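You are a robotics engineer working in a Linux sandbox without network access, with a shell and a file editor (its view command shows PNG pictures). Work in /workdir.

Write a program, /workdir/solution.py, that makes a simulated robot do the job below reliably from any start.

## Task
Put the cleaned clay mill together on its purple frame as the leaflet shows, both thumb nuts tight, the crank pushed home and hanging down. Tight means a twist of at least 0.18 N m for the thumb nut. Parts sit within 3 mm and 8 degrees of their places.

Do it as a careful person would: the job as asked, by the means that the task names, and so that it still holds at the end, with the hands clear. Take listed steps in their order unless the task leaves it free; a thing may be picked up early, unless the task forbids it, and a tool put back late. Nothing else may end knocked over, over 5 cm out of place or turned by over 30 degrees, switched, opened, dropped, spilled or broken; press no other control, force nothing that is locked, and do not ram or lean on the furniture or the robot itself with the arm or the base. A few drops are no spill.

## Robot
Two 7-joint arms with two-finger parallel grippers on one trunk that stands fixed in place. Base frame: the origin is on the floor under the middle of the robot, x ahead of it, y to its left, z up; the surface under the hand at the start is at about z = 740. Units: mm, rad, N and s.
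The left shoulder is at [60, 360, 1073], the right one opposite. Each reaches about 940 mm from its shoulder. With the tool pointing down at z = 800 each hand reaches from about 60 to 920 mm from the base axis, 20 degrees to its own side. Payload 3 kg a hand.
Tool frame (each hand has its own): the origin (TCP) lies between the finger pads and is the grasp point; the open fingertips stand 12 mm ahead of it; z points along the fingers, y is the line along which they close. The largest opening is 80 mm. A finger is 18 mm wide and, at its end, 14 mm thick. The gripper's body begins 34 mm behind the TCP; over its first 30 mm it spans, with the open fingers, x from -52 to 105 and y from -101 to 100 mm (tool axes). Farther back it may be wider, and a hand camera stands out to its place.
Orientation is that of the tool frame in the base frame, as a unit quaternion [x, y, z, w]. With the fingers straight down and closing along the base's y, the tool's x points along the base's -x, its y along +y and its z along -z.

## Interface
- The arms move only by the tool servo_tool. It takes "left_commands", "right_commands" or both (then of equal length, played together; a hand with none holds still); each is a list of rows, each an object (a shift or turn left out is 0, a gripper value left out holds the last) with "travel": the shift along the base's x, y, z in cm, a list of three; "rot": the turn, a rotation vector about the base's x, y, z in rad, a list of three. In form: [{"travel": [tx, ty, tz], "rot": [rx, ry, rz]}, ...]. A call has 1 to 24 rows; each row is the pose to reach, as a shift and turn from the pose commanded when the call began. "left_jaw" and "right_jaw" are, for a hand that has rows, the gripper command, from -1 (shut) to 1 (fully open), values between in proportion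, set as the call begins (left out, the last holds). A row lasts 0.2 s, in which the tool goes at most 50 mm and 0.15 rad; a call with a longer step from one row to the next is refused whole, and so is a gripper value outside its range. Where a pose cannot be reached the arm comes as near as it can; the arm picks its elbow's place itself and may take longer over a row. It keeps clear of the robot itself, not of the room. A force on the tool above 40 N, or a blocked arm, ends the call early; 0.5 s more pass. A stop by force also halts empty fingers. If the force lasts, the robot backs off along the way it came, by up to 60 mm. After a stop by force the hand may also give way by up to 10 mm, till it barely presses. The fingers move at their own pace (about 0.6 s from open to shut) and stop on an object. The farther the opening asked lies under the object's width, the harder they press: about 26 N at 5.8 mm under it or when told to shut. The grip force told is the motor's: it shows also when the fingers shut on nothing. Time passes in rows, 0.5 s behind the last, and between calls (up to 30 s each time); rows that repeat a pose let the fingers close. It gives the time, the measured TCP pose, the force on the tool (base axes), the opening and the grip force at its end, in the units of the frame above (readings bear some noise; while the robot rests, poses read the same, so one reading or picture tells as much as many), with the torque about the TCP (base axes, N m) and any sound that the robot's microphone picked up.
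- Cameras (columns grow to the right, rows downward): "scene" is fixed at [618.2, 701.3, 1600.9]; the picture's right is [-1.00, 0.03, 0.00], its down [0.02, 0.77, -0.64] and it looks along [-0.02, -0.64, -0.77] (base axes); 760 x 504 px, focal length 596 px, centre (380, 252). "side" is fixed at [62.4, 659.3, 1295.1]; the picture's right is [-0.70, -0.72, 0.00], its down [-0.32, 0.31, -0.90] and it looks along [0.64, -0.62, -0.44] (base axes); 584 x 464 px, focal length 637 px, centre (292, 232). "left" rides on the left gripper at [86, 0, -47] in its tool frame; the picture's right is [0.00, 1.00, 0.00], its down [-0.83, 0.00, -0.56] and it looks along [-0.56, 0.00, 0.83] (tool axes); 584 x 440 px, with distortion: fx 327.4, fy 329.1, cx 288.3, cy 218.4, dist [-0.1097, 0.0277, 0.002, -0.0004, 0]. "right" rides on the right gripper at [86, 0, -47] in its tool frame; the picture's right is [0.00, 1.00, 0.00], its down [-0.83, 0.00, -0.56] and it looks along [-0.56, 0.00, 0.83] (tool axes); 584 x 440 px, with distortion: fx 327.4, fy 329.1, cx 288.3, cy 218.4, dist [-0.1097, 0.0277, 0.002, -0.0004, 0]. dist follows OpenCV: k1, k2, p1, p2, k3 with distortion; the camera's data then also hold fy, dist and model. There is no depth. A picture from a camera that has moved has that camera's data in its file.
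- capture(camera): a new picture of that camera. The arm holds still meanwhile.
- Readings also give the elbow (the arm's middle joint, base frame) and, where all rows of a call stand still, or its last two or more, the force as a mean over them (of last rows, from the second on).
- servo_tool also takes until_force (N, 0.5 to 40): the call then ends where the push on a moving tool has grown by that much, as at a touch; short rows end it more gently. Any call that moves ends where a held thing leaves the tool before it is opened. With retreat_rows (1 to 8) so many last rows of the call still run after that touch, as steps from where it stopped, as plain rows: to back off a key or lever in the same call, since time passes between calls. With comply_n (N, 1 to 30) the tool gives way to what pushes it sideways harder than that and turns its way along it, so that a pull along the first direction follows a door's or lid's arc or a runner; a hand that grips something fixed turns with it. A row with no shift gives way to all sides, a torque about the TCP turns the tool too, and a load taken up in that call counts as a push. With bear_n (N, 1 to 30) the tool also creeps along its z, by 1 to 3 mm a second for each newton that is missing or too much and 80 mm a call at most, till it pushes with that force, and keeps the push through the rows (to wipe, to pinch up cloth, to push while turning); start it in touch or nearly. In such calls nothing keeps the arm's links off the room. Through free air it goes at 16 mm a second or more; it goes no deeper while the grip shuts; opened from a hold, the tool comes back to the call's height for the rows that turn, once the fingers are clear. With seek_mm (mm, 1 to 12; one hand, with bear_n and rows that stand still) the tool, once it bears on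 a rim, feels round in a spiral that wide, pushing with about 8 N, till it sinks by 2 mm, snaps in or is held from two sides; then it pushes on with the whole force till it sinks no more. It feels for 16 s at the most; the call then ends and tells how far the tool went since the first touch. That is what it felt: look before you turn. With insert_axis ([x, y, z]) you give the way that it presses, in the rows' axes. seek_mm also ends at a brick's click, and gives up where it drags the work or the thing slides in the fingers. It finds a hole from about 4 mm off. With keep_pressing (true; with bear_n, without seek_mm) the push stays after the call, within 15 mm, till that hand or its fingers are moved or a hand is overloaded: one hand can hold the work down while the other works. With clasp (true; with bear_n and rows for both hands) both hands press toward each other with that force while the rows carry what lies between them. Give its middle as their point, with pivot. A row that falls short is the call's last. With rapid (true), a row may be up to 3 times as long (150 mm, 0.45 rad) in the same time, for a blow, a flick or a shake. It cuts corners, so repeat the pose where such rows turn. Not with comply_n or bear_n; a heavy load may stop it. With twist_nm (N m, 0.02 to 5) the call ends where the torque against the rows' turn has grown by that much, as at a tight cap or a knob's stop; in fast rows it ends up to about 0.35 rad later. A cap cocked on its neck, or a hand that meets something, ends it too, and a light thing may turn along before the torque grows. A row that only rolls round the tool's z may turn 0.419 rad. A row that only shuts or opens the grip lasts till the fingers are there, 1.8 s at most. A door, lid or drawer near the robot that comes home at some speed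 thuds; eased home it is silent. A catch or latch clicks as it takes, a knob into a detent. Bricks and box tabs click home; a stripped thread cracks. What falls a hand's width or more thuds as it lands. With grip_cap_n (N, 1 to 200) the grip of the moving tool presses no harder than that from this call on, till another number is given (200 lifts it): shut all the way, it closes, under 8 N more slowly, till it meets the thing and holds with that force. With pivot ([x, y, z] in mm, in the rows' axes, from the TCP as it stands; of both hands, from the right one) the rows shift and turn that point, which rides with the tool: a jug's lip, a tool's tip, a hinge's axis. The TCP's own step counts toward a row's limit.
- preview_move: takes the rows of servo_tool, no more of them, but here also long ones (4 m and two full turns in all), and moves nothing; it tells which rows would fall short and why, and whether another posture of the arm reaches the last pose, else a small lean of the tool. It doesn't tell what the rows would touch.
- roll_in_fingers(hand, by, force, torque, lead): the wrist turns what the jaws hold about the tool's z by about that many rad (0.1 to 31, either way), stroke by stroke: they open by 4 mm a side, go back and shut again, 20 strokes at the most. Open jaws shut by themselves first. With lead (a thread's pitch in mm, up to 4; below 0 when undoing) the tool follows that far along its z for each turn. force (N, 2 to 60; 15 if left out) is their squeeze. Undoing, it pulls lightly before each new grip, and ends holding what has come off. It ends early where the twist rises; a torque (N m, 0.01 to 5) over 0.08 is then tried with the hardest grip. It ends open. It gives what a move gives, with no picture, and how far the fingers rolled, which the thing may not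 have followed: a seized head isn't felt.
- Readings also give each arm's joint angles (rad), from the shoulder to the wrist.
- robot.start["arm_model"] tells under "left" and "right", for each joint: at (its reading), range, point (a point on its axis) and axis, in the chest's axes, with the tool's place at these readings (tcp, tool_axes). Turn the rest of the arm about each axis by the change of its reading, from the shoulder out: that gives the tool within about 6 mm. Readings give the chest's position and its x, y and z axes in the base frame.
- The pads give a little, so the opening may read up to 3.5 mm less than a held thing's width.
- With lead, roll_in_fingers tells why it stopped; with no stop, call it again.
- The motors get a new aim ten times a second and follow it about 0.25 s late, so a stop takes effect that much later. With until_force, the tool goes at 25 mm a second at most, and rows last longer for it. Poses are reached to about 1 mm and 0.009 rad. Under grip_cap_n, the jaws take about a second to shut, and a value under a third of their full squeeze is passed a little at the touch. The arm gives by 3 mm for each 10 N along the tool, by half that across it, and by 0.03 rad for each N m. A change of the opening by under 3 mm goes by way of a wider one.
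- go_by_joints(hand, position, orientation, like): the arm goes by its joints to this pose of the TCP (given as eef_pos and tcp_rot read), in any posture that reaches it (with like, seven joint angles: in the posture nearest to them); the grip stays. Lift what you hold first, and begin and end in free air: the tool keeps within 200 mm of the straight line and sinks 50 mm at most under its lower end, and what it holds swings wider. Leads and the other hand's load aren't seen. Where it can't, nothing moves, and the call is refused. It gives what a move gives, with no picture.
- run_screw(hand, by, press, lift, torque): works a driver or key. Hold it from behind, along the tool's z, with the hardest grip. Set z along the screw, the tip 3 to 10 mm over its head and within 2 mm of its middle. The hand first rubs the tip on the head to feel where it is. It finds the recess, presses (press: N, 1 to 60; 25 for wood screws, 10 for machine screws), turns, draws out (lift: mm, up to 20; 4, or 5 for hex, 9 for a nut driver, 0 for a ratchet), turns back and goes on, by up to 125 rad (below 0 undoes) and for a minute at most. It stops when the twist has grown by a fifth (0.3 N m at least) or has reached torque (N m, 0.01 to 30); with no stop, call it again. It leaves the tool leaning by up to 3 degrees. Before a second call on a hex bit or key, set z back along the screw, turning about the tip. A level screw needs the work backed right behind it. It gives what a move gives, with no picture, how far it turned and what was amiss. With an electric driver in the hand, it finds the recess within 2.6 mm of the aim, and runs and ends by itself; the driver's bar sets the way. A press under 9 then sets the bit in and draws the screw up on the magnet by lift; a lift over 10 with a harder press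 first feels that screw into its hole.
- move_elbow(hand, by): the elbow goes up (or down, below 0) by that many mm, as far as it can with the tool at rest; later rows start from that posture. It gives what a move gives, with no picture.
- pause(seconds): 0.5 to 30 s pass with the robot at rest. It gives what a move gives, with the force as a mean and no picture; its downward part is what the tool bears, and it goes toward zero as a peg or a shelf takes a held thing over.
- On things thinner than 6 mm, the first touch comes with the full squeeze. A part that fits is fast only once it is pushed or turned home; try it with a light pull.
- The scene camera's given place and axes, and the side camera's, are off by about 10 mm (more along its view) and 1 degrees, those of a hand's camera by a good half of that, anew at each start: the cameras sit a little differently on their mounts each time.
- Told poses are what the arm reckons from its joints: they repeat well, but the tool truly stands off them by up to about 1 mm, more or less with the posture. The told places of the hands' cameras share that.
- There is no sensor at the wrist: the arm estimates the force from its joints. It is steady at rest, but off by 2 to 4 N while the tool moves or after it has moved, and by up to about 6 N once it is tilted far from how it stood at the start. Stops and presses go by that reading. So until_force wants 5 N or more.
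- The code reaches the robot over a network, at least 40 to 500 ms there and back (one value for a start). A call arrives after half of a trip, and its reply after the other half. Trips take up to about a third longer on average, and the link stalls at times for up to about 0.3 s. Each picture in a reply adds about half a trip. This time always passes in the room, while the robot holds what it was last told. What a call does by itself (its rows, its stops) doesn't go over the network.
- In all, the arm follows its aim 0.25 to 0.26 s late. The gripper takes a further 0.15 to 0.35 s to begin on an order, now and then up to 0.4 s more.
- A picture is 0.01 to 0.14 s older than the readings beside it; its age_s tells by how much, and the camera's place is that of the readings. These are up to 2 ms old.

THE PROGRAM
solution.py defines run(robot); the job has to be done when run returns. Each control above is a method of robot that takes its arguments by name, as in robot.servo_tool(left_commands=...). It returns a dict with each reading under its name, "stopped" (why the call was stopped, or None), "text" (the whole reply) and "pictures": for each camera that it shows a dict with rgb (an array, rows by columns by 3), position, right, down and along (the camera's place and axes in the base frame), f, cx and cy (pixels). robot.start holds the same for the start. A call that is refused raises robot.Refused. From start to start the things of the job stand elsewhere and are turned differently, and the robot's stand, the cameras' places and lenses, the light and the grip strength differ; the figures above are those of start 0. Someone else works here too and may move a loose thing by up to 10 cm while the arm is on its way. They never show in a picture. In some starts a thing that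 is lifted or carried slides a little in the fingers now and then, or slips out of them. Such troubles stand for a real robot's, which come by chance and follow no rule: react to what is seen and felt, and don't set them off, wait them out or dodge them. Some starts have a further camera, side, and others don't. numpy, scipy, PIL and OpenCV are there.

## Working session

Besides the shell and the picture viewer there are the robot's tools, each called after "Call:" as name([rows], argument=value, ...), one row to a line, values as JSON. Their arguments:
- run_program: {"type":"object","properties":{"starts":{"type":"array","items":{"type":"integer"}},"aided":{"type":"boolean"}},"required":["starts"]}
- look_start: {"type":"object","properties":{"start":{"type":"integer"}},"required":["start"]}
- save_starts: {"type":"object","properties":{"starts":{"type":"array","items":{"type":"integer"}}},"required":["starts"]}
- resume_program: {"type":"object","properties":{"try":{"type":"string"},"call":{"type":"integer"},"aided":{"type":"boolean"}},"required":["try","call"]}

Start 0 reads:
time_s: 0.0
left_eef_pos: [505.5, 191.4, 1033.0]
left_tcp_rot: [0.001, 1.0, 0.0, 0.0]
left_contact_force: [0.0, 0.0, 0.0]
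left_wrist_torque: [0.0, 0.0, 0.0]
left_opening: 79.9
left_grasp_force: 0.0
left_joint angles: [0.26, -0.168, 0.099, 2.363, 0.021, 0.944, 0.346]
left_elbow: [85.1, 345.0, 1397.9]
right_eef_pos: [597.2, -272.1, 1105.6]
right_tcp_rot: [-0.001, 1.0, 0.0, 0.0]
right_contact_force: [0.0, 0.0, 0.0]
right_wrist_torque: [0.0, 0.0, 0.0]
right_opening: 79.9
right_grasp_force: 0.1
right_joint angles: [0.099, -0.035, 0.061, 2.019, 0.002, 1.157, 0.159]
right_elbow: [130.9, -348.1, 1392.0]
chest position: [0.1, 0.1, 1073.0]
chest axes: [[1.0, 0.0004, 0.0], [-0.0004, 1.0, 0.0], [0.0, 0.0, 1.0]]
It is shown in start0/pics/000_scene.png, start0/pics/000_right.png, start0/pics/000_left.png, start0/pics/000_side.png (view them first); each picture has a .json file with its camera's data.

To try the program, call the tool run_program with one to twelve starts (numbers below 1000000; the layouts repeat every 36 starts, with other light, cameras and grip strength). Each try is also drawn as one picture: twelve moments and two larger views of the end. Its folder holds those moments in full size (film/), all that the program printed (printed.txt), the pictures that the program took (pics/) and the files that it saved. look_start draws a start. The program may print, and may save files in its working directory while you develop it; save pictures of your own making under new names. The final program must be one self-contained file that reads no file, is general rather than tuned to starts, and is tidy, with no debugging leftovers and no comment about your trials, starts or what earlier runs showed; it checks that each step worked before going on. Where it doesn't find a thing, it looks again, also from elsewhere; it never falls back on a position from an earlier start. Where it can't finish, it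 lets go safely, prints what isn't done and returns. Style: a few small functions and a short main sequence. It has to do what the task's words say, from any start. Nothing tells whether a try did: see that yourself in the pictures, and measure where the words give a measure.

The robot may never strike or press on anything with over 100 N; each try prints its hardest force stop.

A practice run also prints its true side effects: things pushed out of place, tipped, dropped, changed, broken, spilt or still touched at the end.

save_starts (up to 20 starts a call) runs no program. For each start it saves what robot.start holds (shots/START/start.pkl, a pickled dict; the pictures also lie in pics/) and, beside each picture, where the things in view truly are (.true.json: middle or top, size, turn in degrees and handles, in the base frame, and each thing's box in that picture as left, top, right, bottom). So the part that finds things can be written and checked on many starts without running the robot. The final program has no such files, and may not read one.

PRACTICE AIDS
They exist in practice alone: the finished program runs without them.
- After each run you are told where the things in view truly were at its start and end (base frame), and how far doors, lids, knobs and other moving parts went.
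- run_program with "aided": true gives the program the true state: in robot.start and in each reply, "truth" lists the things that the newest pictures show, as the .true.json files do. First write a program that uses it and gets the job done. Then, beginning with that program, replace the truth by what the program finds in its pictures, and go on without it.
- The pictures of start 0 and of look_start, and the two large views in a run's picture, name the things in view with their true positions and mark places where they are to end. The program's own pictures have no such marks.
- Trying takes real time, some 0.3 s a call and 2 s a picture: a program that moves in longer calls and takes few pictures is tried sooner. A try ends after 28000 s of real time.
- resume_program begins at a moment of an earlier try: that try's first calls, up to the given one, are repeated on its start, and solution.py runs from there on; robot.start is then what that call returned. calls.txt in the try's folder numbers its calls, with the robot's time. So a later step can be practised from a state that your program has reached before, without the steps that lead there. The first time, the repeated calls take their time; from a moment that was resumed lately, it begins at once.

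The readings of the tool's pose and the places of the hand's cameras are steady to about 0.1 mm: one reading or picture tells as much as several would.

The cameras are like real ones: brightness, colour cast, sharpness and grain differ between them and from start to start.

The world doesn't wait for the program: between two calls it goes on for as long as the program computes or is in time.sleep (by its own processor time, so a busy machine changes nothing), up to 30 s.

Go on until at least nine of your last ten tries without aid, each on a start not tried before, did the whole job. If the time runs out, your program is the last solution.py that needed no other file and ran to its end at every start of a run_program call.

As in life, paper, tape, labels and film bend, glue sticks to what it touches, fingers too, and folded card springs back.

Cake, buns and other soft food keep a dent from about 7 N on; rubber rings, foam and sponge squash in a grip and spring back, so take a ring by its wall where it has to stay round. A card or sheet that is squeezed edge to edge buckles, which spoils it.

```bash
cd /workdir && ls -laR . | head -50 && cat start0/pics/*.json && nproc && free -g && python3 -c "import cv2, scipy, numpy; print(cv2.__version__, scipy.__version__, numpy.__version__)"
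```

```text
.:
total 16
drwxr-xr-x  4 agent agent 4096 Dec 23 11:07 .
drwxr-xr-x 22 root  root  4096 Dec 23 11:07 ..
drwxr-xr-x  2 agent agent 4096 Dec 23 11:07 pics
drwxr-xr-x  3 agent agent 4096 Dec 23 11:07 start0

./pics:
total 8
drwxr-xr-x 2 agent agent 4096 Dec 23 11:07 .
drwxr-xr-x 4 agent agent 4096 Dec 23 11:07 ..

./start0:
total 12
drwxr-xr-x 3 agent agent 4096 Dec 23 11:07 .
drwxr-xr-x 4 agent agent 4096 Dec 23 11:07 ..
drwxr-xr-x 2 agent agent 4096 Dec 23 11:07 pics

./start0/pics:
total 1672
drwxr-xr-x 2 agent agent   4096 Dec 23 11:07 .
drwxr-xr-x 3 agent agent   4096 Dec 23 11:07 ..
-rw-r--r-- 1 agent agent    272 Jan  1  1970 000_left.json
-rw-r--r-- 1 agent agent 320364 Jan  1  1970 000_left.png
-rw-r--r-- 1 agent agent    274 Jan  1  1970 000_right.json
-rw-r--r-- 1 agent agent 374907 Jan  1  1970 000_right.png
-rw-r--r-- 1 agent agent    195 Jan  1  1970 000_scene.json
-rw-r--r-- 1 agent agent 565163 Jan  1  1970 000_scene.png
-rw-r--r-- 1 agent agent    196 Jan  1  1970 000_side.json
-rw-r--r-- 1 agent agent 421423 Jan  1  1970 000_side.png
{"position": [419.9, 192.2, 1080.2], "right": [0.0015, 1.0, -0.0009], "down": [0.8272, -0.0006, 0.5619], "along": [0.5619, -0.0016, -0.8272], "f": 327.4, "cx": 288.3, "cy": 218.4, "fy": 329.1, "dist": [-0.1097, 0.0277, 0.002, -0.0004, 0], "model": "radial", "age_s": 0.05}{"position": [512.1, -272.8, 1152.6], "right": [-0.0006, 1.0, -0.0005], "down": [0.8274, 0.0008, 0.5616], "along": [0.5616, -0.0001, -0.8274], "f": 327.4, "cx": 288.3, "cy": 218.4, "fy": 329.1, "dist": [-0.1097, 0.0277, 0.002, -0.0004, 0], "model": "radial", "age_s": 0.054}{"position": [618.2, 701.3, 1600.9], "right": [-0.9995, 0.0307, 0.0], "down": [0.0237, 0.7705, -0.637], "along": [-0.0196, -0.6367, -0.7708], "f": 596.4, "cx": 380.0, "cy": 252.0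, "age_s": 0.045}{"position": [62.4, 659.3, 1295.1], "right": [-0.6954, -0.7186, 0.0], "down": [-0.3184, 0.3081, -0.8965], "along": [0.6442, -0.6235, -0.4431], "f": 637.4, "cx": 292.0, "cy": 232.0, "age_s": 0.028}2
               total        used        free      shared  buff/cache   available
Mem:               3           0           3           0           0           3
Swap:              0           0           0
4.12.0 1.16.1 2.3.5
```

View /workdir/start0/pics/000_scene.png

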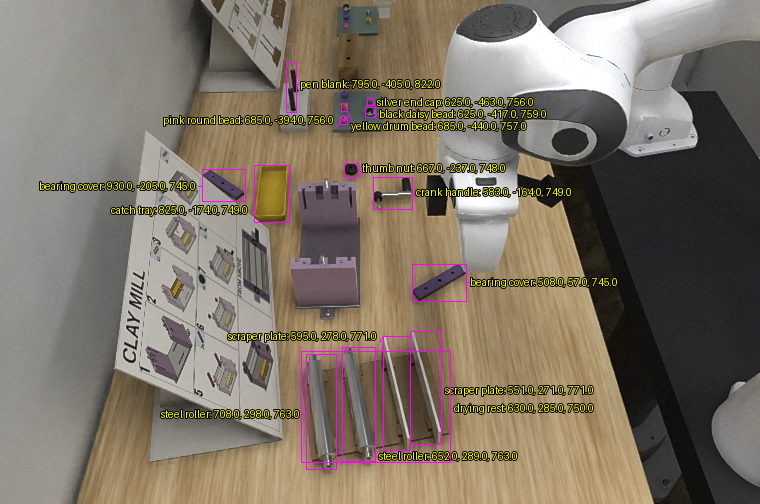

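View /workdir/start0/pics/000_right.png

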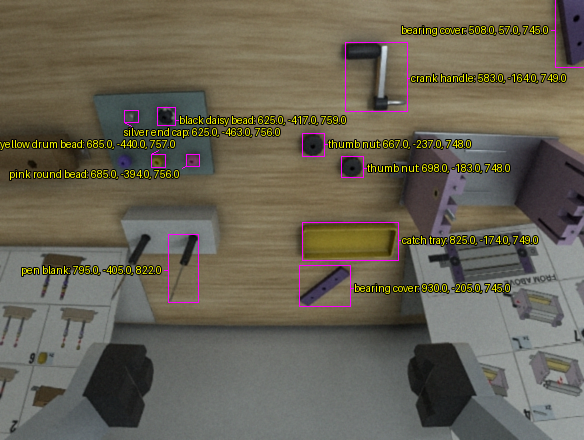

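View /workdir/start0/pics/000_left.png

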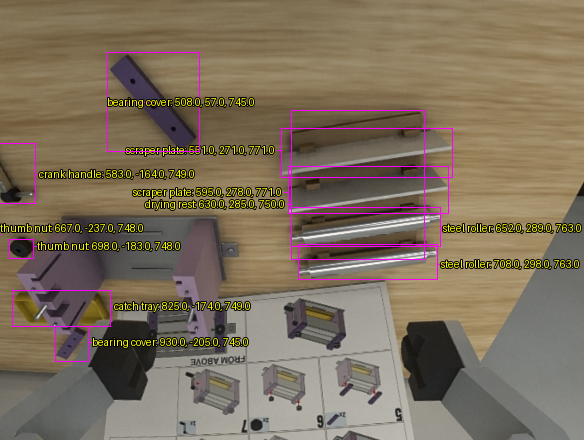

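View /workdir/start0/pics/000_side.png

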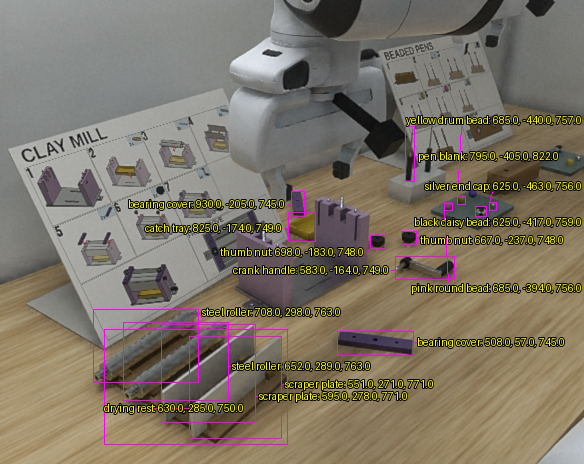

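Call:
save_starts(starts=[0,1,2,3,4,5,6,7,8,9,10,11,12,13,14,15,16,17,18,19])

```text
shots/0: start.pkl, pics/000_scene.true.json, pics/000_right.true.json, pics/000_left.true.json, pics/000_side.true.json
shots/1: start.pkl, pics/000_scene.true.json, pics/000_right.true.json, pics/000_left.true.json, pics/000_side.true.json
shots/2: start.pkl, pics/000_scene.true.json, pics/000_right.true.json, pics/000_left.true.json, pics/000_side.true.json
shots/3: start.pkl, pics/000_scene.true.json, pics/000_right.true.json, pics/000_left.true.json, pics/000_side.true.json
shots/4: start.pkl, pics/000_scene.true.json, pics/000_right.true.json, pics/000_left.true.json, pics/000_side.true.json
shots/5: start.pkl, pics/000_scene.true.json, pics/000_right.true.json, pics/000_left.true.json, pics/000_side.true.json
shots/6: start.pkl, pics/000_scene.true.json, pics/000_right.true.json, pics/000_left.true.json, pics/000_side.true.json
shots/7: start.pkl, pics/000_scene.true.json, pics/000_right.true.json, pics/000_left.true.json, pics/000_side.true.json
shots/8: start.pkl, pics/000_scene.true.json, pics/000_right.true.json, pics/000_left.true.json, pics/000_side.true.json
shots/9: start.pkl, pics/000_scene.true.json, pics/000_right.true.json, pics/000_left.true.json, pics/000_side.true.json
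shots/10: start.pkl, pics/000_scene.true.json, pics/000_right.true.json, pics/000_left.true.json, pics/000_side.true.json
shots/11: start.pkl, pics/000_scene.true.json, pics/000_right.true.json, pics/000_left.true.json, pics/000_side.true.json
shots/12: start.pkl, pics/000_scene.true.json, pics/000_right.true.json, pics/000_left.true.json, pics/000_side.true.json
shots/13: start.pkl, pics/000_scene.true.json, pics/000_right.true.json, pics/000_left.true.json, pics/000_side.true.json
shots/14: start.pkl, pics/000_scene.true.json, pics/000_right.true.json, pics/000_left.true.json, pics/000_side.true.json
shots/15: start.pkl, pics/000_scene.true.json, pics/000_right.true.json, pics/000_left.true.json, pics/000_side.true.json
shots/16: start.pkl, pics/000_scene.true.json, pics/000_right.true.json, pics/000_left.true.json, pics/000_side.true.json
shots/17: start.pkl, pics/000_scene.true.json, pics/000_right.true.json, pics/000_left.true.json, pics/000_side.true.json
shots/18: start.pkl, pics/000_scene.true.json, pics/000_right.true.json, pics/000_left.true.json, pics/000_side.true.json
shots/19: start.pkl, pics/000_scene.true.json, pics/000_right.true.json, pics/000_left.true.json, pics/000_side.true.json
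```

Call:
save_starts(starts=[20,21,22,23,24,25,26,27,28,29,30,31,32,33,34,35])

```text
shots/20: start.pkl, pics/000_scene.true.json, pics/000_right.true.json, pics/000_left.true.json, pics/000_side.true.json
shots/21: start.pkl, pics/000_scene.true.json, pics/000_right.true.json, pics/000_left.true.json, pics/000_side.true.json
shots/22: start.pkl, pics/000_scene.true.json, pics/000_right.true.json, pics/000_left.true.json, pics/000_side.true.json
shots/23: start.pkl, pics/000_scene.true.json, pics/000_right.true.json, pics/000_left.true.json, pics/000_side.true.json
shots/24: start.pkl, pics/000_scene.true.json, pics/000_right.true.json, pics/000_left.true.json, pics/000_side.true.json
shots/25: start.pkl, pics/000_scene.true.json, pics/000_right.true.json, pics/000_left.true.json, pics/000_side.true.json
shots/26: start.pkl, pics/000_scene.true.json, pics/000_right.true.json, pics/000_left.true.json, pics/000_side.true.json
shots/27: start.pkl, pics/000_scene.true.json, pics/000_right.true.json, pics/000_left.true.json, pics/000_side.true.json
shots/28: start.pkl, pics/000_scene.true.json, pics/000_right.true.json, pics/000_left.true.json, pics/000_side.true.json
shots/29: start.pkl, pics/000_scene.true.json, pics/000_right.true.json, pics/000_left.true.json, pics/000_side.true.json
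shots/30: start.pkl, pics/000_scene.true.json, pics/000_right.true.json, pics/000_left.true.json, pics/000_side.true.json
shots/31: start.pkl, pics/000_scene.true.json, pics/000_right.true.json, pics/000_left.true.json, pics/000_side.true.json
shots/32: start.pkl, pics/000_scene.true.json, pics/000_right.true.json, pics/000_left.true.json, pics/000_side.true.json
shots/33: start.pkl, pics/000_scene.true.json, pics/000_right.true.json, pics/000_left.true.json, pics/000_side.true.json
shots/34: start.pkl, pics/000_scene.true.json, pics/000_right.true.json, pics/000_left.true.json, pics/000_side.true.json
shots/35: start.pkl, pics/000_scene.true.json, pics/000_right.true.json, pics/000_left.true.json, pics/000_side.true.json
```

```bash
cd /workdir && ls shots/0 shots/0/pics && cat shots/0/pics/000_scene.true.json && echo && python3 -c "
import pickle
d=pickle.load(open('shots/0/start.pkl','rb'))
for k,v in d.items():
    if k=='pictures':
        for c,p in v.items(): print(c,{a:(b if a!='rgb' else b.shape) for a,b in p.items()})
    else: print(k,repr(v))
"
```

```text
shots/0:
pics
start.pkl

shots/0/pics:
000_left.json
000_left.png
000_left.true.json
000_right.json
000_right.png
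000_right.true.json
000_scene.json
000_scene.png
000_scene.true.json
000_side.json
000_side.png
000_side.true.json
{"time_s": 0.0, "things": [{"name": "steel roller", "centre": [652.0, 289.0, 763.0], "size": [25.0, 25.0, 180.0], "yaw": -170.0, "tilt": 90, "foot_top_z": [750.0, 775.0], "box": [342, 347, 375, 461]}, {"name": "scraper plate", "centre": [551.0, 271.0, 771.0], "size": [168.0, 4.0, 46.0], "yaw": -80.0, "tilt": 0, "foot_top_z": [748.0, 793.0], "box": [410, 331, 441, 444]}, {"name": "bearing cover", "centre": [930.0, -205.0, 745.0], "size": [22.0, 104.0, 10.0], "yaw": -131.0, "tilt": 0, "foot_top_z": [740.0, 750.0], "box": [202, 169, 245, 201]}, {"name": "steel roller", "centre": [708.0, 298.0, 763.0], "size": [25.0, 25.0, 180.0], "yaw": 10.0, "tilt": 90, "foot_top_z": [750.0, 775.0], "box": [306, 354, 336, 469]}, {"name": "scraper plate", "centre": [595.0, 278.0, 771.0], "size": [168.0, 4.0, 46.0], "yaw": -80.0, "tilt": 0, "foot_top_z": [748.0, 793.0], "box": [383, 336, 410, 450]}, {"name": "bearing cover", "centre": [508.0, 57.0, 745.0], "size": [22.0, 104.0, 10.0], "yaw": 123.0, "tilt": 0, "foot_top_z": [740.0, 750.0], "box": [412, 264, 466, 301]}, {"name": "catch tray", "centre": [825.0, -174.0, 749.0], "size": [145.0, 58.0, 18.0], "yaw": -88.0, "tilt": 0, "foot_top_z": [740.0, 758.0], "box": [254, 165, 289, 222]}, {"name": "crank handle", "centre": [583.0, -164.0, 749.0], "size": [76.0, 18.0, 78.0], "yaw": -87.0, "tilt": 90, "foot_top_z": [740.0, 758.0], "box": [373, 177, 412, 209]}, {"name": "thumb nut", "centre": [698.0, -183.0, 748.0], "size": [28.0, 28.0, 16.0], "yaw": -123.0, "tilt": 0, "foot_top_z": [740.0, 756.0]}, {"name": "thumb nut", "centre": [667.0, -237.0, 748.0], "size": [28.0, 28.0, 16.0], "yaw": 81.0, "tilt": 0, "foot_top_z": [740.0, 756.0],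 "box": [344, 163, 358, 176]}, {"name": "drying rest", "centre": [630.0, 285.0, 750.0], "size": [140.0, 205.0, 20.0], "yaw": -80.0, "tilt": 0, "foot_top_z": [740.0, 760.0], "box": [301, 351, 450, 462]}, {"name": "black daisy bead", "centre": [625.0, -417.0, 759.0], "size": [22.0, 22.0, 18.0], "yaw": 127.0, "tilt": 0, "foot_top_z": [750.0, 768.0], "box": [365, 107, 375, 117]}, {"name": "pink round bead", "centre": [685.0, -394.0, 756.0], "size": [17.0, 17.0, 13.0], "yaw": -159.0, "tilt": 0, "foot_top_z": [750.0, 763.0], "box": [340, 116, 347, 124]}, {"name": "pen blank", "centre": [795.0, -405.0, 822.0], "size": [13.0, 11.0, 153.0], "yaw": -90.0, "tilt": 0, "foot_top_z": [745.0, 898.0], "box": [286, 62, 296, 112]}, {"name": "yellow drum bead", "centre": [685.0, -440.0, 757.0], "size": [16.0, 16.0, 14.0], "yaw": 164.0, "tilt": 0, "foot_top_z": [750.0, 764.0], "box": [341, 103, 347, 111]}, {"name": "silver end cap", "centre": [625.0, -463.0, 756.0], "size": [13.0, 13.0, 13.0], "yaw": 90.0, "tilt": 0, "foot_top_z": [750.0, 763.0], "box": [367, 98, 373, 105]}]}
stopped None
text 'time_s: 0.0\nleft_eef_pos: [505.5, 191.4, 1033.0]\nleft_tcp_rot: [0.001, 1.0, 0.0, 0.0]\nleft_contact_force: [0.0, 0.0, 0.0]\nleft_wrist_torque: [0.0, 0.0, 0.0]\nleft_opening: 79.9\nleft_grasp_force: 0.0\nleft_joint angles: [0.26, -0.168, 0.099, 2.363, 0.021, 0.944, 0.346]\nleft_elbow: [85.1, 345.0, 1397.9]\nright_eef_pos: [597.2, -272.1, 1105.6]\nright_tcp_rot: [-0.001, 1.0, 0.0, 0.0]\nright_contact_force: [0.0, 0.0, 0.0]\nright_wrist_torque: [0.0, 0.0, 0.0]\nright_opening: 79.9\nright_grasp_force: 0.1\nright_joint angles: [0.099, -0.035, 0.061, 2.019, 0.002, 1.157, 0.159]\nright_elbow: [130.9, -348.1, 1392.0]\nchest position: [0.1, 0.1, 1073.0]\nchest axes: [[1.0, 0.0004, 0.0], [-0.0004, 1.0, 0.0],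 [0.0, 0.0, 1.0]]'
time_s 0.0
left_eef_pos [505.5, 191.4, 1033.0]
left_tcp_rot [0.001, 1.0, 0.0, 0.0]
left_contact_force [0.0, 0.0, 0.0]
left_wrist_torque [0.0, 0.0, 0.0]
left_opening 79.9
left_grasp_force 0.0
left_joint angles [0.26, -0.168, 0.099, 2.363, 0.021, 0.944, 0.346]
left_elbow [85.1, 345.0, 1397.9]
right_eef_pos [597.2, -272.1, 1105.6]
right_tcp_rot [-0.001, 1.0, 0.0, 0.0]
right_contact_force [0.0, 0.0, 0.0]
right_wrist_torque [0.0, 0.0, 0.0]
right_opening 79.9
right_grasp_force 0.1
right_joint angles [0.099, -0.035, 0.061, 2.019, 0.002, 1.157, 0.159]
right_elbow [130.9, -348.1, 1392.0]
chest position [0.1, 0.1, 1073.0]
chest axes [[1.0, 0.0004, 0.0], [-0.0004, 1.0, 0.0], [0.0, 0.0, 1.0]]
scene {'position': array([ 618.2,  701.3, 1600.9]), 'right': array([-0.9995,  0.0307,  0.    ]), 'down': array([ 0.0237,  0.7705, -0.637 ]), 'along': array([-0.0196, -0.6367, -0.7708]), 'f': 596.4, 'cx': 380.0, 'cy': 252.0, 'age_s': 0.045, 'rgb': (504, 760, 3)}
right {'position': array([ 512.1, -272.8, 1152.6]), 'right': array([-6.e-04,  1.e+00, -5.e-04]), 'down': array([8.274e-01, 8.000e-04, 5.616e-01]), 'along': array([ 5.616e-01, -1.000e-04, -8.274e-01]), 'f': 327.4, 'cx': 288.3, 'cy': 218.4, 'fy': 329.1, 'dist': array([-0.1097,  0.0277,  0.002 , -0.0004,  0.    ]), 'model': 'radial', 'age_s': 0.054, 'rgb': (440, 584, 3)}
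left {'position': array([ 419.9,  192.2, 1080.2]), 'right': array([ 1.5e-03,  1.0e+00, -9.0e-04]), 'down': array([ 8.272e-01, -6.000e-04,  5.619e-01]), 'along': array([ 0.5619, -0.0016, -0.8272]), 'f': 327.4, 'cx': 288.3, 'cy': 218.4, 'fy': 329.1, 'dist': array([-0.1097,  0.0277,  0.002 , -0.0004,  0.    ]), 'model': 'radial', 'age_s': 0.05, 'rgb': (440, 584, 3)}
side {'position': array([  62.4,  659.3, 1295.1]), 'right': array([-0.6954, -0.7186,  0.    ]), 'down': array([-0.3184,  0.3081, -0.8965]), 'along': array([ 0.6442, -0.6235, -0.4431]), 'f': 637.4, 'cx': 292.0, 'cy': 232.0, 'age_s': 0.028, 'rgb': (464, 584, 3)}
arm_model {'left': {'at': [0.26005, -0.1672, 0.09983, 2.3637, 0.02112, 0.9444, 0.34488], 'range': [[-2.86234, 2.86234], [-1.72788, 1.72788], [-2.86234, 2.86234], [0.10472, 3.03687], [-2.86234, 2.86234], [-0.57596, 3.12414], [-3.64774, 2.07694]], 'point': [[60.0, 360.0, 0.0], [60.0, 360.0, 0.0], [9.2, 373.5, 311.6], [85.3, 344.8, 325.3], [422.8, 221.1, 167.0], [422.8, 221.1, 167.0], [505.6, 191.2, 60.0]], 'axis': [[0.0, 0.0, -1.0], [0.2571, 0.9664, 0.0], [0.1609, -0.0428, -0.986], [0.3508, 0.9363, 0.0166], [-0.762, 0.2751, 0.5862], [0.3392, 0.9407, -0.0005], [0.0001, 0.0005, 1.0]], 'slides': [False, False, False, False, False, False, False], 'tcp': [505.5, 191.2, -40.0], 'tool_axes': [[-1.0, 0.0013, 0.0001], [0.0013, 1.0, -0.0005], [-0.0001, -0.0005, -1.0]]}, 'right': {'at': [0.09879, -0.03491, 0.06196, 2.01987, 0.00227, 1.1568, 0.15917], 'range': [[-2.86234, 2.86234], [-1.72788, 1.72788], [-2.86234, 2.86234], [0.10472, 3.03687], [-2.86234, 2.86234], [-0.57596, 3.12414], [-3.64774, 2.07694]], 'point': [[60.0, -360.0, 0.0], [60.0, -360.0, 0.0], [49.0, -361.1, 315.8], [130.4, -347.9, 318.7], [510.2, -286.5, 239.7], [510.2, -286.5, 239.7], [597.1, -272.5, 132.7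]], 'axis': [[0.0, 0.0, 1.0], [-0.0986, 0.9951, 0.0], [-0.0348, -0.0034, 0.9994], [-0.16, 0.9871, -0.0022], [0.9038, 0.1456, -0.4024], [-0.1591, 0.9873, -0.0001], [-0.0002, -0.0001, -1.0]], 'slides': [False, False, False, False, False, False, False], 'tcp': [597.1, -272.5, 32.7], 'tool_axes': [[-1.0, -0.0006, 0.0002], [-0.0006, 1.0, -0.0001], [-0.0002, -0.0001, -1.0]]}}
```

```bash
cd /workdir && mkdir -p tmp && cat > tools_montage.py <<'E'
import sys
from PIL import Image, ImageDraw
def montage(files,out,cols,scale=1.0,labels=None):
    ims=[Image.open(f).convert('RGB') if isinstance(f,str) else Image.fromarray(f) for f in files]
    w=max(i.width for i in ims);h=max(i.height for i in ims)
    w2,h2=int(w*scale),int(h*scale)
    rows=(len(ims)+cols-1)//cols
    M=Image.new('RGB',(w2*cols,h2*rows))
    for k,i in enumerate(ims):
        i=i.resize((int(i.width*scale),int(i.height*scale)),Image.LANCZOS)
        if labels: ImageDraw.Draw(i).text((4,4),str(labels[k]),fill=(255,0,0))
        M.paste(i,((k%cols)*w2,(k//cols)*h2))
    M.save(out)
E
python3 -c "
from tools_montage import *
for j in range(4):
    r=range(j*9,j*9+9)
    montage([f'shots/{i}/pics/000_scene.png' for i in r],f'tmp/m{j}.png',3,0.85,list(r))
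"
```

```text
(no output)
```

View /workdir/tmp/m0.png

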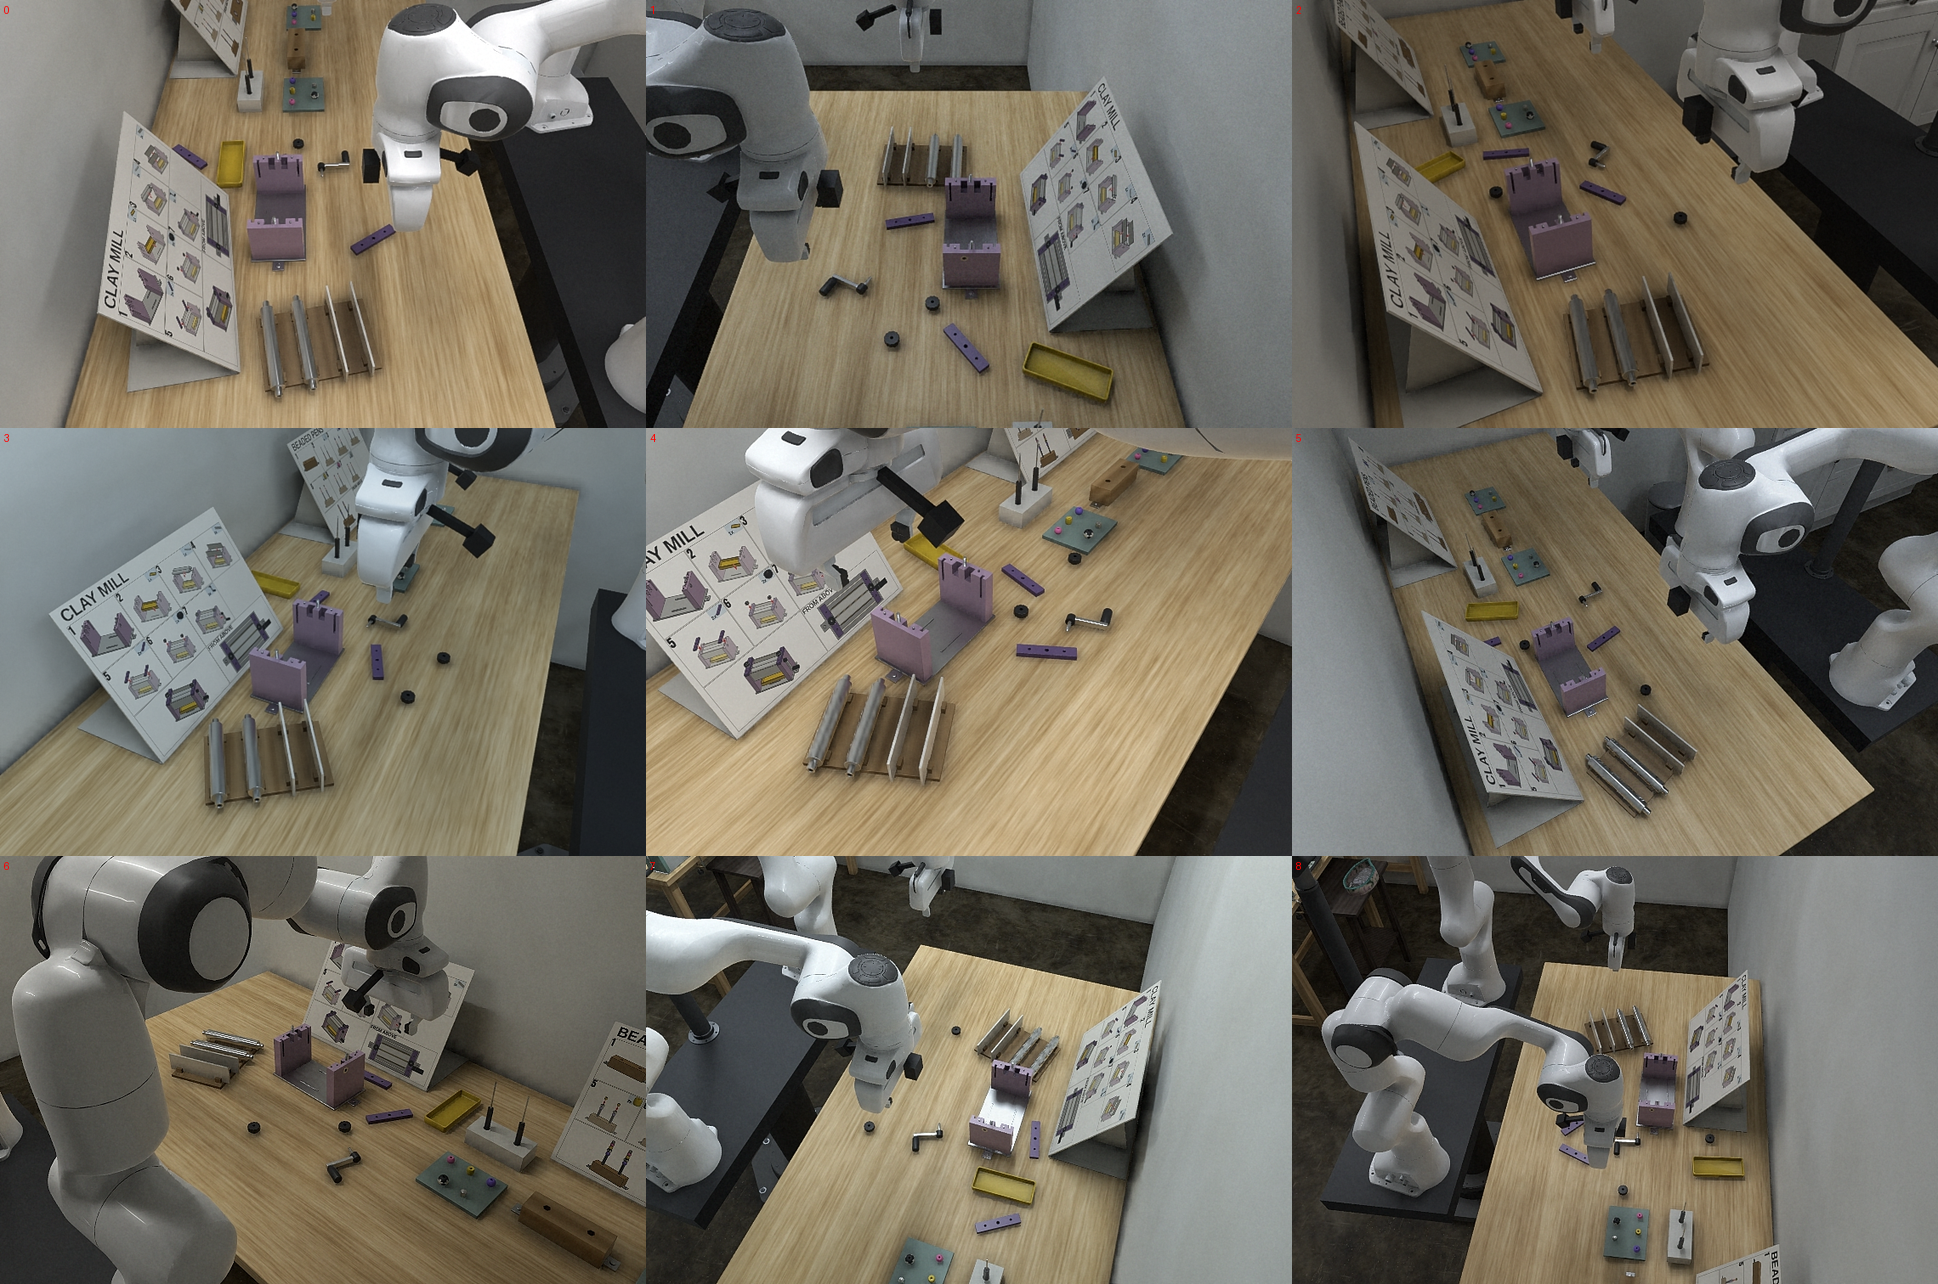

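```bash
cd /workdir && cat > truth.py <<'E'
import json,glob,pickle
import numpy as np
def things(i):
    out=[]
    for f in glob.glob(f'/workdir/shots/{i}/pics/*.true.json'):
        for t in json.load(open(f))['things']:
            if not any(t['name']==o['name'] and np.linalg.norm(np.subtract(t['centre'],o['centre']))<3 for o in out): out.append(t)
    return out
E
python3 -c "
from truth import *
import matplotlib; print(matplotlib.__version__)
" ; python3 -c "
from truth import *
names=set()
for i in range(36):
    T=things(i)
    d=pickle.load(open(f'shots/{i}/start.pkl','rb'))
    s=f'{i:2d} {\"S\" if \"side\" in d[\"pictures\"] else \"-\"} '
    for n,a in [('drying rest','rest'),('catch tray','tray'),('crank handle','crank'),('bearing cover','cov'),('thumb nut','nut')]:
        s+=a+' '+' '.join('(%d,%d,%d|%d)'%(*t['centre'],t['yaw']) if n=='drying rest' else '(%d,%d|%d)'%(*t['centre'][:2],t['yaw']) if n!='thumb nut' else '(%d,%d)'%tuple(t['centre'][:2]) for t in T if t['name']==n)+' '
    print(s)
    for t in T: names.add((t['name'],tuple(t['size']),t['tilt']))
for n in sorted(names): print(n)
"
```

```text
 0 S rest (630,285,750|-80) tray (825,-174|-88) crank (583,-164|-87) cov (930,-205|-131) (508,57|123) nut (698,-183) (667,-237) 
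 1 S rest (594,255,750|-92) tray (866,-279|-22) crank (466,-100|-118) cov (575,71|-78) (694,-231|38) nut (632,-142) (564,-217) 
 2 S rest (704,234,750|-100) tray (935,-334|24) crank (575,-257|-55) cov (614,-130|34) (766,-346|-104) nut (820,-210) (504,8) 
 3 S rest  tray (914,-160|177) crank (599,-127|-95) cov (782,-137|172) (573,9|22) nut (482,90) (449,-53) 
 4 S rest (641,167,750|-62) tray (856,-236|-10) crank (502,-235|-73) cov (524,-127|-60) (665,-271|-106) nut (614,-186) (612,-385) 
 5 S rest (660,281,750|-72) tray (807,-300|156) crank (531,-231|-90) cov (874,-195|-91) (572,-67|-75) nut (771,-143) (558,130) 
 6 S rest (590,250,750|-68) tray (831,-301|-1) crank (532,-242|-111) cov (805,-86|-177) (718,-210|58) nut (617,-167) (478,-28) 
 7 S rest  tray (818,-184|2) crank (597,-118|-68) cov (856,-37|-168) (831,-274|-58) nut (545,238) (444,-139) 
 8 S rest (557,202,750|-69) tray (895,-268|5) crank (630,-220|-86) cov (485,-272|68) (472,-169|-45) nut (870,-177) (632,-371) 
 9 S rest (626,355,750|-98) tray (915,-187|-178) crank (604,-139|-116) cov (557,29|21) (797,-93|6) nut (611,158) (803,-210) 
10 S rest (620,172,750|-64) tray (808,-270|3) crank (572,-342|-72) cov (608,-61|-161) (661,-328|168) nut (506,-128) (768,-390) 
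11 S rest (697,205,750|-101) tray (760,-304|-28) crank (597,-315|-110) cov (453,-180|94) (505,-4|6) nut (513,194) (607,-32) 
12 S rest (709,230,750|-99) tray (908,-343|171) crank (585,-302|-79) cov (495,-236|177) (727,-257|-1) nut (628,20) (455,-32) 
13 S rest (635,235,750|-69) tray (927,-232|-24) crank (575,-254|-89) cov (489,-45|18) (769,-242|8) nut (496,-206) (665,-163) 
14 S rest (696,150,750|-60) tray (847,-340|60) crank (630,-373|-64) cov (490,-118|75) (604,-174|-136) nut (616,-16) (494,-294) 
15 S rest  tray (925,-190|60) crank (584,-125|-107) cov (705,-133|66) (716,-247|33) nut (619,185) (578,64) 
16 S rest (682,161,750|-110) tray (944,-308|154) crank (621,-287|-75) cov (396,-268|-69) (780,-310|30) nut (577,-55) (587,-392) 
17 S rest (709,235,750|-104) tray (929,-226|94) crank (601,-244|-71) cov (727,-265|-68) (400,-109|-176) nut (501,-51) (692,-188) 
18 S rest (628,274,750|-60) tray (858,-231|-162) crank (707,-176|-79) cov (502,-42|-81) (581,-168|90) nut (534,113) (491,22) 
19 S rest (691,229,750|-90) tray (528,-132|-170) crank (542,-252|-104) cov (779,-251|52) (561,12|-113) nut (485,97) (799,51) 
20 S rest (670,286,750|-84) tray (845,-157|92) crank (579,-199|-83) cov (520,-35|-111) (679,-207|12) nut (557,147) (490,216) 
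21 S rest (703,244,750|-73) tray (905,-358|123) crank (505,-267|-108) cov (654,-244|71) (509,-350|-87) nut (453,-19) (527,73) 
22 S rest (691,281,750|-56) tray (776,-238|-51) crank (591,-216|-80) cov (548,-37|134) (672,-286|175) nut (593,-295) (606,-125) 
23 S rest (705,230,750|-87) tray (880,-264|-84) crank (499,-107|-99) cov (793,-93|13) (758,-242|134) nut (807,103) (546,101) 
24 S rest (603,116,750|-59) tray (933,-287|31) crank (616,-379|-70) cov (755,-339|143) (614,-248|-129) nut (399,-274) (570,-160) 
25 S rest (704,273,750|-94) tray (927,-181|-61) crank (639,-298|-73) cov (576,-76|140) (717,-196|71) nut (595,69) (511,83) 
26 S rest  tray (855,-266|25) crank (513,-173|-66) cov (685,-185|-137) (557,-56|128) nut (452,118) (552,70) 
27 S rest  tray (813,-269|151) crank (540,-141|-70) cov (863,-149|132) (668,-297|4) nut (602,-245) (755,122) 
28 S rest (634,258,750|-110) tray (892,-212|-164) crank (584,-150|-70) cov (455,-166|159) (556,-327|-70) nut (865,-69) (584,-10) 
29 S rest (599,154,750|-55) tray (904,-289|-117) crank (593,-218|-105) cov (601,-52|-162) (740,-248|-133) nut (498,-48) (486,-265) 
30 S rest (667,282,750|-112) tray (838,-148|141) crank (641,-177|-121) cov (595,53|-178) (748,-279|-93) nut (533,90) (485,59) 
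31 S rest (694,244,750|-83) tray (892,-186|-160) crank (579,-259|-106) cov (800,-26|179) (540,-138|-101) nut (457,110) (725,-325) 
32 S rest (621,307,750|-109) tray (883,-216|-55) crank (497,-113|-110) cov (629,-59|-154) (676,-223|-113) nut (477,77) (641,41) 
33 S rest (632,213,750|-66) tray (517,-16|-14) crank (590,-215|-127) cov (721,-169|-27) (827,-195|142) nut (795,124) (803,-52) 
34 S rest (615,149,750|-56) tray (930,-240|-29) crank (645,-340|-75) cov (665,-228|108) (378,-193|-43) nut (547,-171) (797,-198) 
35 S rest (696,231,750|-109) tray (860,-185|-23) crank (585,-203|-112) cov (580,-118|-97) (544,5|127) nut (781,-25) (689,-308) 
('bead board', (140.0, 110.0, 16.0), 0)
('bearing cover', (22.0, 104.0, 10.0), 0)
('black daisy bead', (22.0, 22.0, 18.0), 0)
('catch tray', (145.0, 58.0, 18.0), 0)
('crank handle', (76.0, 18.0, 78.0), 90)
('drying rest', (140.0, 205.0, 20.0), 0)
('leaflet', (420.0, 193.0, 265.0), 0)
('pen blank', (13.0, 11.0, 153.0), 0)
('pink round bead', (17.0, 17.0, 13.0), 0)
('scraper plate', (168.0, 4.0, 46.0), 0)
('silver end cap', (13.0, 13.0, 13.0), 0)
('steel roller', (25.0, 25.0, 180.0), 90)
('thumb nut', (28.0, 28.0, 16.0), 0)
('thumb nut', (28.0, 28.0, 16.0), 4)
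('yellow drum bead', (16.0, 16.0, 14.0), 0)Traceback (most recent call last):
  File "<string>", line 3, in <module>
    import matplotlib; print(matplotlib.__version__)
    ^^^^^^^^^^^^^^^^^
ModuleNotFoundError: No module named 'matplotlib'
```

```bash
cd /workdir && python3 -c "
from truth import *
for i in range(36):
    T=things(i)
    d=pickle.load(open(f'shots/{i}/start.pkl','rb'))
    print(i,d['left_eef_pos'],d['right_eef_pos'],[ (t['centre'],t['yaw']) for t in T if t['name'] in('leaflet',)], [ (t['centre'],t['yaw']) for t in T if t['name'] in('steel roller',)], [ (t['yaw']) for t in T if t['name'] in('scraper plate',)],d['pictures']['left']['f'],d['pictures']['right']['f'],d['pictures']['left']['rgb'].shape[:2])
"
cat > lib0.py <<'E'
import numpy as np, pickle
from scipy.spatial.transform import Rotation as Rot
from PIL import Image
DOWN = Rot.from_quat([0,1,0,0])
def ori(yaw=0, pitch=0, roll=0):
    return Rot.from_euler('z',yaw,degrees=True)*Rot.from_euler('y',pitch,degrees=True)*Rot.from_euler('x',roll,degrees=True)*DOWN
class B:
    def __init__(s,robot):
        s.r=robot; s.last=robot.start; s.n=0
        s.p={h:np.array(robot.start[h+'_eef_pos']) for h in('left','right')}
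        s.R={h:Rot.from_quat(robot.start[h+'_tcp_rot']) for h in('left','right')}
    def move(s,h,p,R=None,jaw=None,step=40,hold=1,**kw):
        p=np.array(p,float); R=s.R[h] if R is None else R
        d=p-s.p[h]; rv=(R*s.R[h].inv()).as_rotvec()
        n=int(max(1,np.ceil(np.linalg.norm(d)/step),np.ceil(np.linalg.norm(rv)/0.13)))
        k=0
        while k<n:
            m=min(22,n-k)
            rows=[{'travel':list(d*(i+1)/n/10),'rot':list(rv*(i+1)/n)} for i in range(m)]
            k+=m
            if k==n: rows+=[rows[-1]]*hold
            a={h+'_commands':rows,**kw}
            if jaw is not None: a[h+'_jaw']=jaw
            s.last=s.r.servo_tool(**a)
            if s.last['stopped']:
                print('STOP',s.last['stopped'])
                s.p[h]=np.array(s.last[h+'_eef_pos']); s.R[h]=Rot.from_quat(s.last[h+'_tcp_rot'])
                return s.last
        s.p[h]=p; s.R[h]=R
        return s.last
    def look(s,h,target,dist,yaw,elev):
        # camera axis elev degrees below level
        R=ori(yaw,elev-55.9)
        along=R.apply([-0.56,0,0.828])
        c=np.array(target)-along*dist
        s.move(h,c-R.apply([86,0,-47]),R)
        return s.cap(h)
    def cap(s,c):
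        r=s.r.capture(camera=c); p=r['pictures'][c]
        pickle.dump({k:v for k,v in r.items()},open(f'cap{s.n:02d}.pkl','wb')); s.n+=1
        return r
E
cat lib0.py > solution.py; cat >> solution.py <<'E'
def run(robot):
    b=B(robot)
    print([ (t['name'],t['centre']) for t in robot.start.get('truth',[])])
    r=b.move('left',[560,150,1050])
    print(r['text'], list(r['pictures']), list(r.keys()))
    for y,z,x in [(210,940,950),(90,940,950),(-30,940,950),(-30,840,880),(90,840,880),(210,840,880)]:
        r=b.look('left',[x,y,z],215,0,45)
        print(r['left_eef_pos'])
    print(r['text'],list(r.keys()))
    b.move('left',[600,100,1050],ori())
    b.look('left',[700,0,800],260,0,88)
    b.look('left',[700,80,850],170,0,88)
    b.look('left',[700,-80,850],170,0,88)
    b.move('left',[650,100,1050],ori())
    b.look('left',[700,-80,820],200,-90,50)
    b.move('left',[650,200,1050],ori())
    b.look('left',[630,285,760],220,10,88)
    b.look('left',[630,285,760],220,-70,45)
    b.move('left',[500,300,1050],ori())
    b.look('right',[583,-164,749],170,0,88)
    b.move('right',[600,-200,1050],ori())
    b.look('right',[700,-90,820],200,90,35)
    b.move('right',[650,-100,1050],ori(90))
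    b.look('right',[700,80,820],200,90,50)
    b.move('right',[600,-200,1050],ori())
E
```

```text
0 [505.5, 191.4, 1033.0] [597.2, -272.1, 1105.6] [] [([652.0, 289.0, 763.0], -170.0), ([708.0, 298.0, 763.0], 10.0)] [-80.0, -80.0] 327.4 327.4 (440, 584)
1 [597.1, 256.3, 1040.2] [482.5, -213.1, 1054.0] [] [([617.0, 254.0, 763.0], 178.0), ([674.0, 252.0, 763.0], -2.0)] [-92.0, -92.0] 327.4 327.4 (440, 584)
2 [585.1, 225.1, 1063.8] [601.4, -236.7, 1040.4] [] [([726.0, 230.0, 763.0], 170.0), ([782.0, 220.0, 763.0], -10.0)] [-100.0, -100.0] 327.4 327.4 (440, 584)
3 [486.5, 244.2, 1104.0] [565.0, -98.3, 1045.5] [] [([675.0, 341.0, 763.0], -145.0), ([722.0, 374.0, 763.0], 35.0)] [-55.0, -55.0] 327.4 327.4 (440, 584)
4 [566.1, 196.9, 1134.2] [549.1, -338.6, 1095.5] [] [([661.0, 178.0, 763.0], -152.0), ([711.0, 204.0, 763.0], 28.0)] [-62.0, -62.0] 327.4 327.4 (440, 584)
5 [529.6, 201.8, 1076.4] [536.1, -230.5, 1142.7] [] [([681.0, 288.0, 763.0], -162.0), ([736.0, 306.0, 763.0], 18.0)] [-72.0, -72.0] 327.4 327.4 (440, 584)
6 [511.8, 204.4, 1081.8] [590.6, -285.4, 1078.3] [] [([611.0, 258.0, 763.0], -158.0), ([664.0, 279.0, 763.0], 22.0)] [-68.0, -68.0] 327.4 327.4 (440, 584)
7 [469.7, 321.3, 1126.2] [598.4, -205.0, 1108.1] [] [([755.0, 225.0, 763.0], 165.0), ([810.0, 210.0, 763.0], -15.0)] [-105.0, -105.0] 327.4 327.4 (440, 584)
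8 [547.6, 235.4, 1060.4] [581.7, -384.0, 1043.1] [] [([578.0, 210.0, 763.0], -159.0), ([632.0, 230.0, 763.0], 21.0)] [-69.0, -69.0] 327.4 327.4 (440, 584)
9 [557.9, 365.7, 1104.7] [559.8, -97.8, 1100.4] [] [([649.0, 352.0, 763.0], 172.0), ([705.0, 344.0, 763.0], -8.0)] [-98.0, -98.0] 327.4 327.4 (440, 584)
10 [531.4, 235.8, 1089.0] [560.8, -292.8, 1121.8] [] [([640.0, 182.0, 763.0], -154.0), ([691.0, 207.0, 763.0], 26.0)] [-64.0, -64.0] 327.4 327.4 (440, 584)
11 [472.9, 259.5, 1103.5] [587.3, -188.3, 1131.0] [] [([719.0, 200.0, 763.0], 169.0), ([775.0, 189.0, 763.0], -11.0)] [-101.0, -101.0] 327.4 327.4 (440, 584)
12 [505.8, 162.4, 1066.1] [545.6, -252.6, 1081.7] [] [([731.0, 227.0, 763.0], 171.0), ([787.0, 218.0, 763.0], -9.0)] [-99.0, -99.0] 327.4 327.4 (440, 584)
13 [471.6, 225.6, 1053.6] [470.9, -251.2, 1137.0] [] [([656.0, 243.0, 763.0], -159.0), ([709.0, 264.0, 763.0], 21.0)] [-69.0, -69.0] 327.4 327.4 (440, 584)
14 [552.4, 180.4, 1061.4] [505.7, -269.5, 1061.6] [] [([716.0, 161.0, 763.0], -150.0), ([765.0, 190.0, 763.0], 30.0)] [-60.0, -60.0] 327.4 327.4 (440, 584)
15 [464.0, 288.4, 1042.3] [595.2, -224.4, 1034.1] [] [([742.0, 326.0, 763.0], -176.0), ([798.0, 330.0, 763.0], 4.0)] [-86.0, -86.0] 327.4 327.4 (440, 584)
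16 [508.8, 149.1, 1063.3] [464.5, -218.5, 1082.7] [] [([703.0, 154.0, 763.0], 160.0), ([757.0, 135.0, 763.0], -20.0)] [-110.0, -110.0] 327.4 327.4 (440, 584)
17 [494.3, 221.2, 1066.5] [569.3, -215.4, 1064.1] [] [([731.0, 229.0, 763.0], 166.0), ([786.0, 215.0, 763.0], -14.0)] [-104.0, -104.0] 327.4 327.4 (440, 584)
18 [460.1, 245.0, 1070.9] [623.6, -249.7, 1120.2] [] [([648.0, 285.0, 763.0], -150.0), ([697.0, 314.0, 763.0], 30.0)] [-60.0, -60.0] 327.4 327.4 (440, 584)
19 [532.8, 241.9, 1121.2] [507.0, -177.9, 1073.4] [] [([714.0, 229.0, 763.0], -180.0), ([771.0, 230.0, 763.0], 0.0)] [-90.0, -90.0] 327.4 327.4 (440, 584)
20 [507.1, 332.3, 1071.9] [611.2, -146.5, 1094.0] [] [([692.0, 289.0, 763.0], -174.0), ([749.0, 295.0, 763.0], 6.0)] [-84.0, -84.0] 327.4 327.4 (440, 584)
21 [569.8, 155.1, 1139.0] [535.8, -227.1, 1088.3] [] [([725.0, 251.0, 763.0], -163.0), ([779.0, 267.0, 763.0], 17.0)] [-73.0, -73.0] 327.4 327.4 (440, 584)
22 [543.6, 249.9, 1080.5] [509.0, -226.5, 1038.0] [] [([710.0, 293.0, 763.0], -146.0), ([757.0, 325.0, 763.0], 34.0)] [-56.0, -56.0] 327.4 327.4 (440, 584)
23 [540.4, 212.2, 1122.6] [581.8, -152.3, 1052.9] [] [([727.0, 231.0, 763.0], -177.0), ([784.0, 233.0, 763.0], 3.0)] [-87.0, -87.0] 327.4 327.4 (440, 584)
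24 [590.4, 120.3, 1083.1] [423.9, -326.0, 1060.1] [([902.0, 43.0, 873.0], -81.0)] [([622.0, 127.0, 763.0], -149.0), ([671.0, 156.0, 763.0], 31.0)] [-59.0, -59.0] 327.4 327.4 (440, 584)
25 [597.6, 289.5, 1056.5] [635.3, -165.6, 1097.0] [([935.0, 139.0, 873.0], -88.0)] [([727.0, 271.0, 763.0], 176.0), ([783.0, 267.0, 763.0], -4.0)] [-94.0, -94.0] 327.4 327.4 (440, 584)
26 [485.2, 173.2, 1133.5] [666.6, -200.3, 1077.7] [] [([712.0, 241.0, 763.0], -173.0), ([769.0, 248.0, 763.0], 7.0)] [-83.0, -83.0] 327.4 327.4 (440, 584)
27 [646.7, 236.3, 1086.9] [608.0, -333.6, 1054.5] [] [([612.0, 264.0, 763.0], -165.0), ([667.0, 278.0, 763.0], 15.0)] [-75.0, -75.0] 327.4 327.4 (440, 584)
28 [588.1, 198.7, 1125.2] [533.2, -179.3, 1054.4] [] [([655.0, 251.0, 763.0], 160.0), ([709.0, 231.0, 763.0], -20.0)] [-110.0, -110.0] 327.4 327.4 (440, 584)
29 [540.3, 182.2, 1095.8] [551.2, -273.2, 1042.9] [] [([617.0, 167.0, 763.0], -145.0), ([664.0, 200.0, 763.0], 35.0)] [-55.0, -55.0] 327.4 327.4 (440, 584)
30 [484.9, 351.9, 1073.9] [596.1, -159.1, 1124.8] [] [([688.0, 273.0, 763.0], 158.0), ([741.0, 252.0, 763.0], -22.0)] [-112.0, -112.0] 327.4 327.4 (440, 584)
31 [474.4, 313.5, 1121.3] [657.4, -149.0, 1079.2] [] [([717.0, 246.0, 763.0], -173.0), ([773.0, 253.0, 763.0], 7.0)] [-83.0, -83.0] 327.4 327.4 (440, 584)
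32 [594.7, 275.5, 1126.5] [666.0, -137.5, 1093.3] [] [([643.0, 300.0, 763.0], 161.0), ([696.0, 281.0, 763.0], -19.0)] [-109.0, -109.0] 327.4 327.4 (440, 584)
33 [596.4, 319.9, 1037.2] [547.6, -179.2, 1137.9] [] [([653.0, 223.0, 763.0], -156.0), ([705.0, 246.0, 763.0], 24.0)] [-66.0, -66.0] 327.4 327.4 (440, 584)
34 [615.7, 140.4, 1132.0] [487.1, -251.0, 1070.0] [([913.0, 97.0, 873.0], -88.0)] [([634.0, 161.0, 763.0], -146.0), ([681.0, 193.0, 763.0], 34.0)] [-56.0, -56.0] 327.4 327.4 (440, 584)
35 [527.9, 294.4, 1034.6] [531.3, -163.6, 1043.1] [] [([718.0, 223.0, 763.0], 161.0), ([772.0, 205.0, 763.0], -19.0)] [-109.0, -109.0] 327.4 327.4 (440, 584)
```

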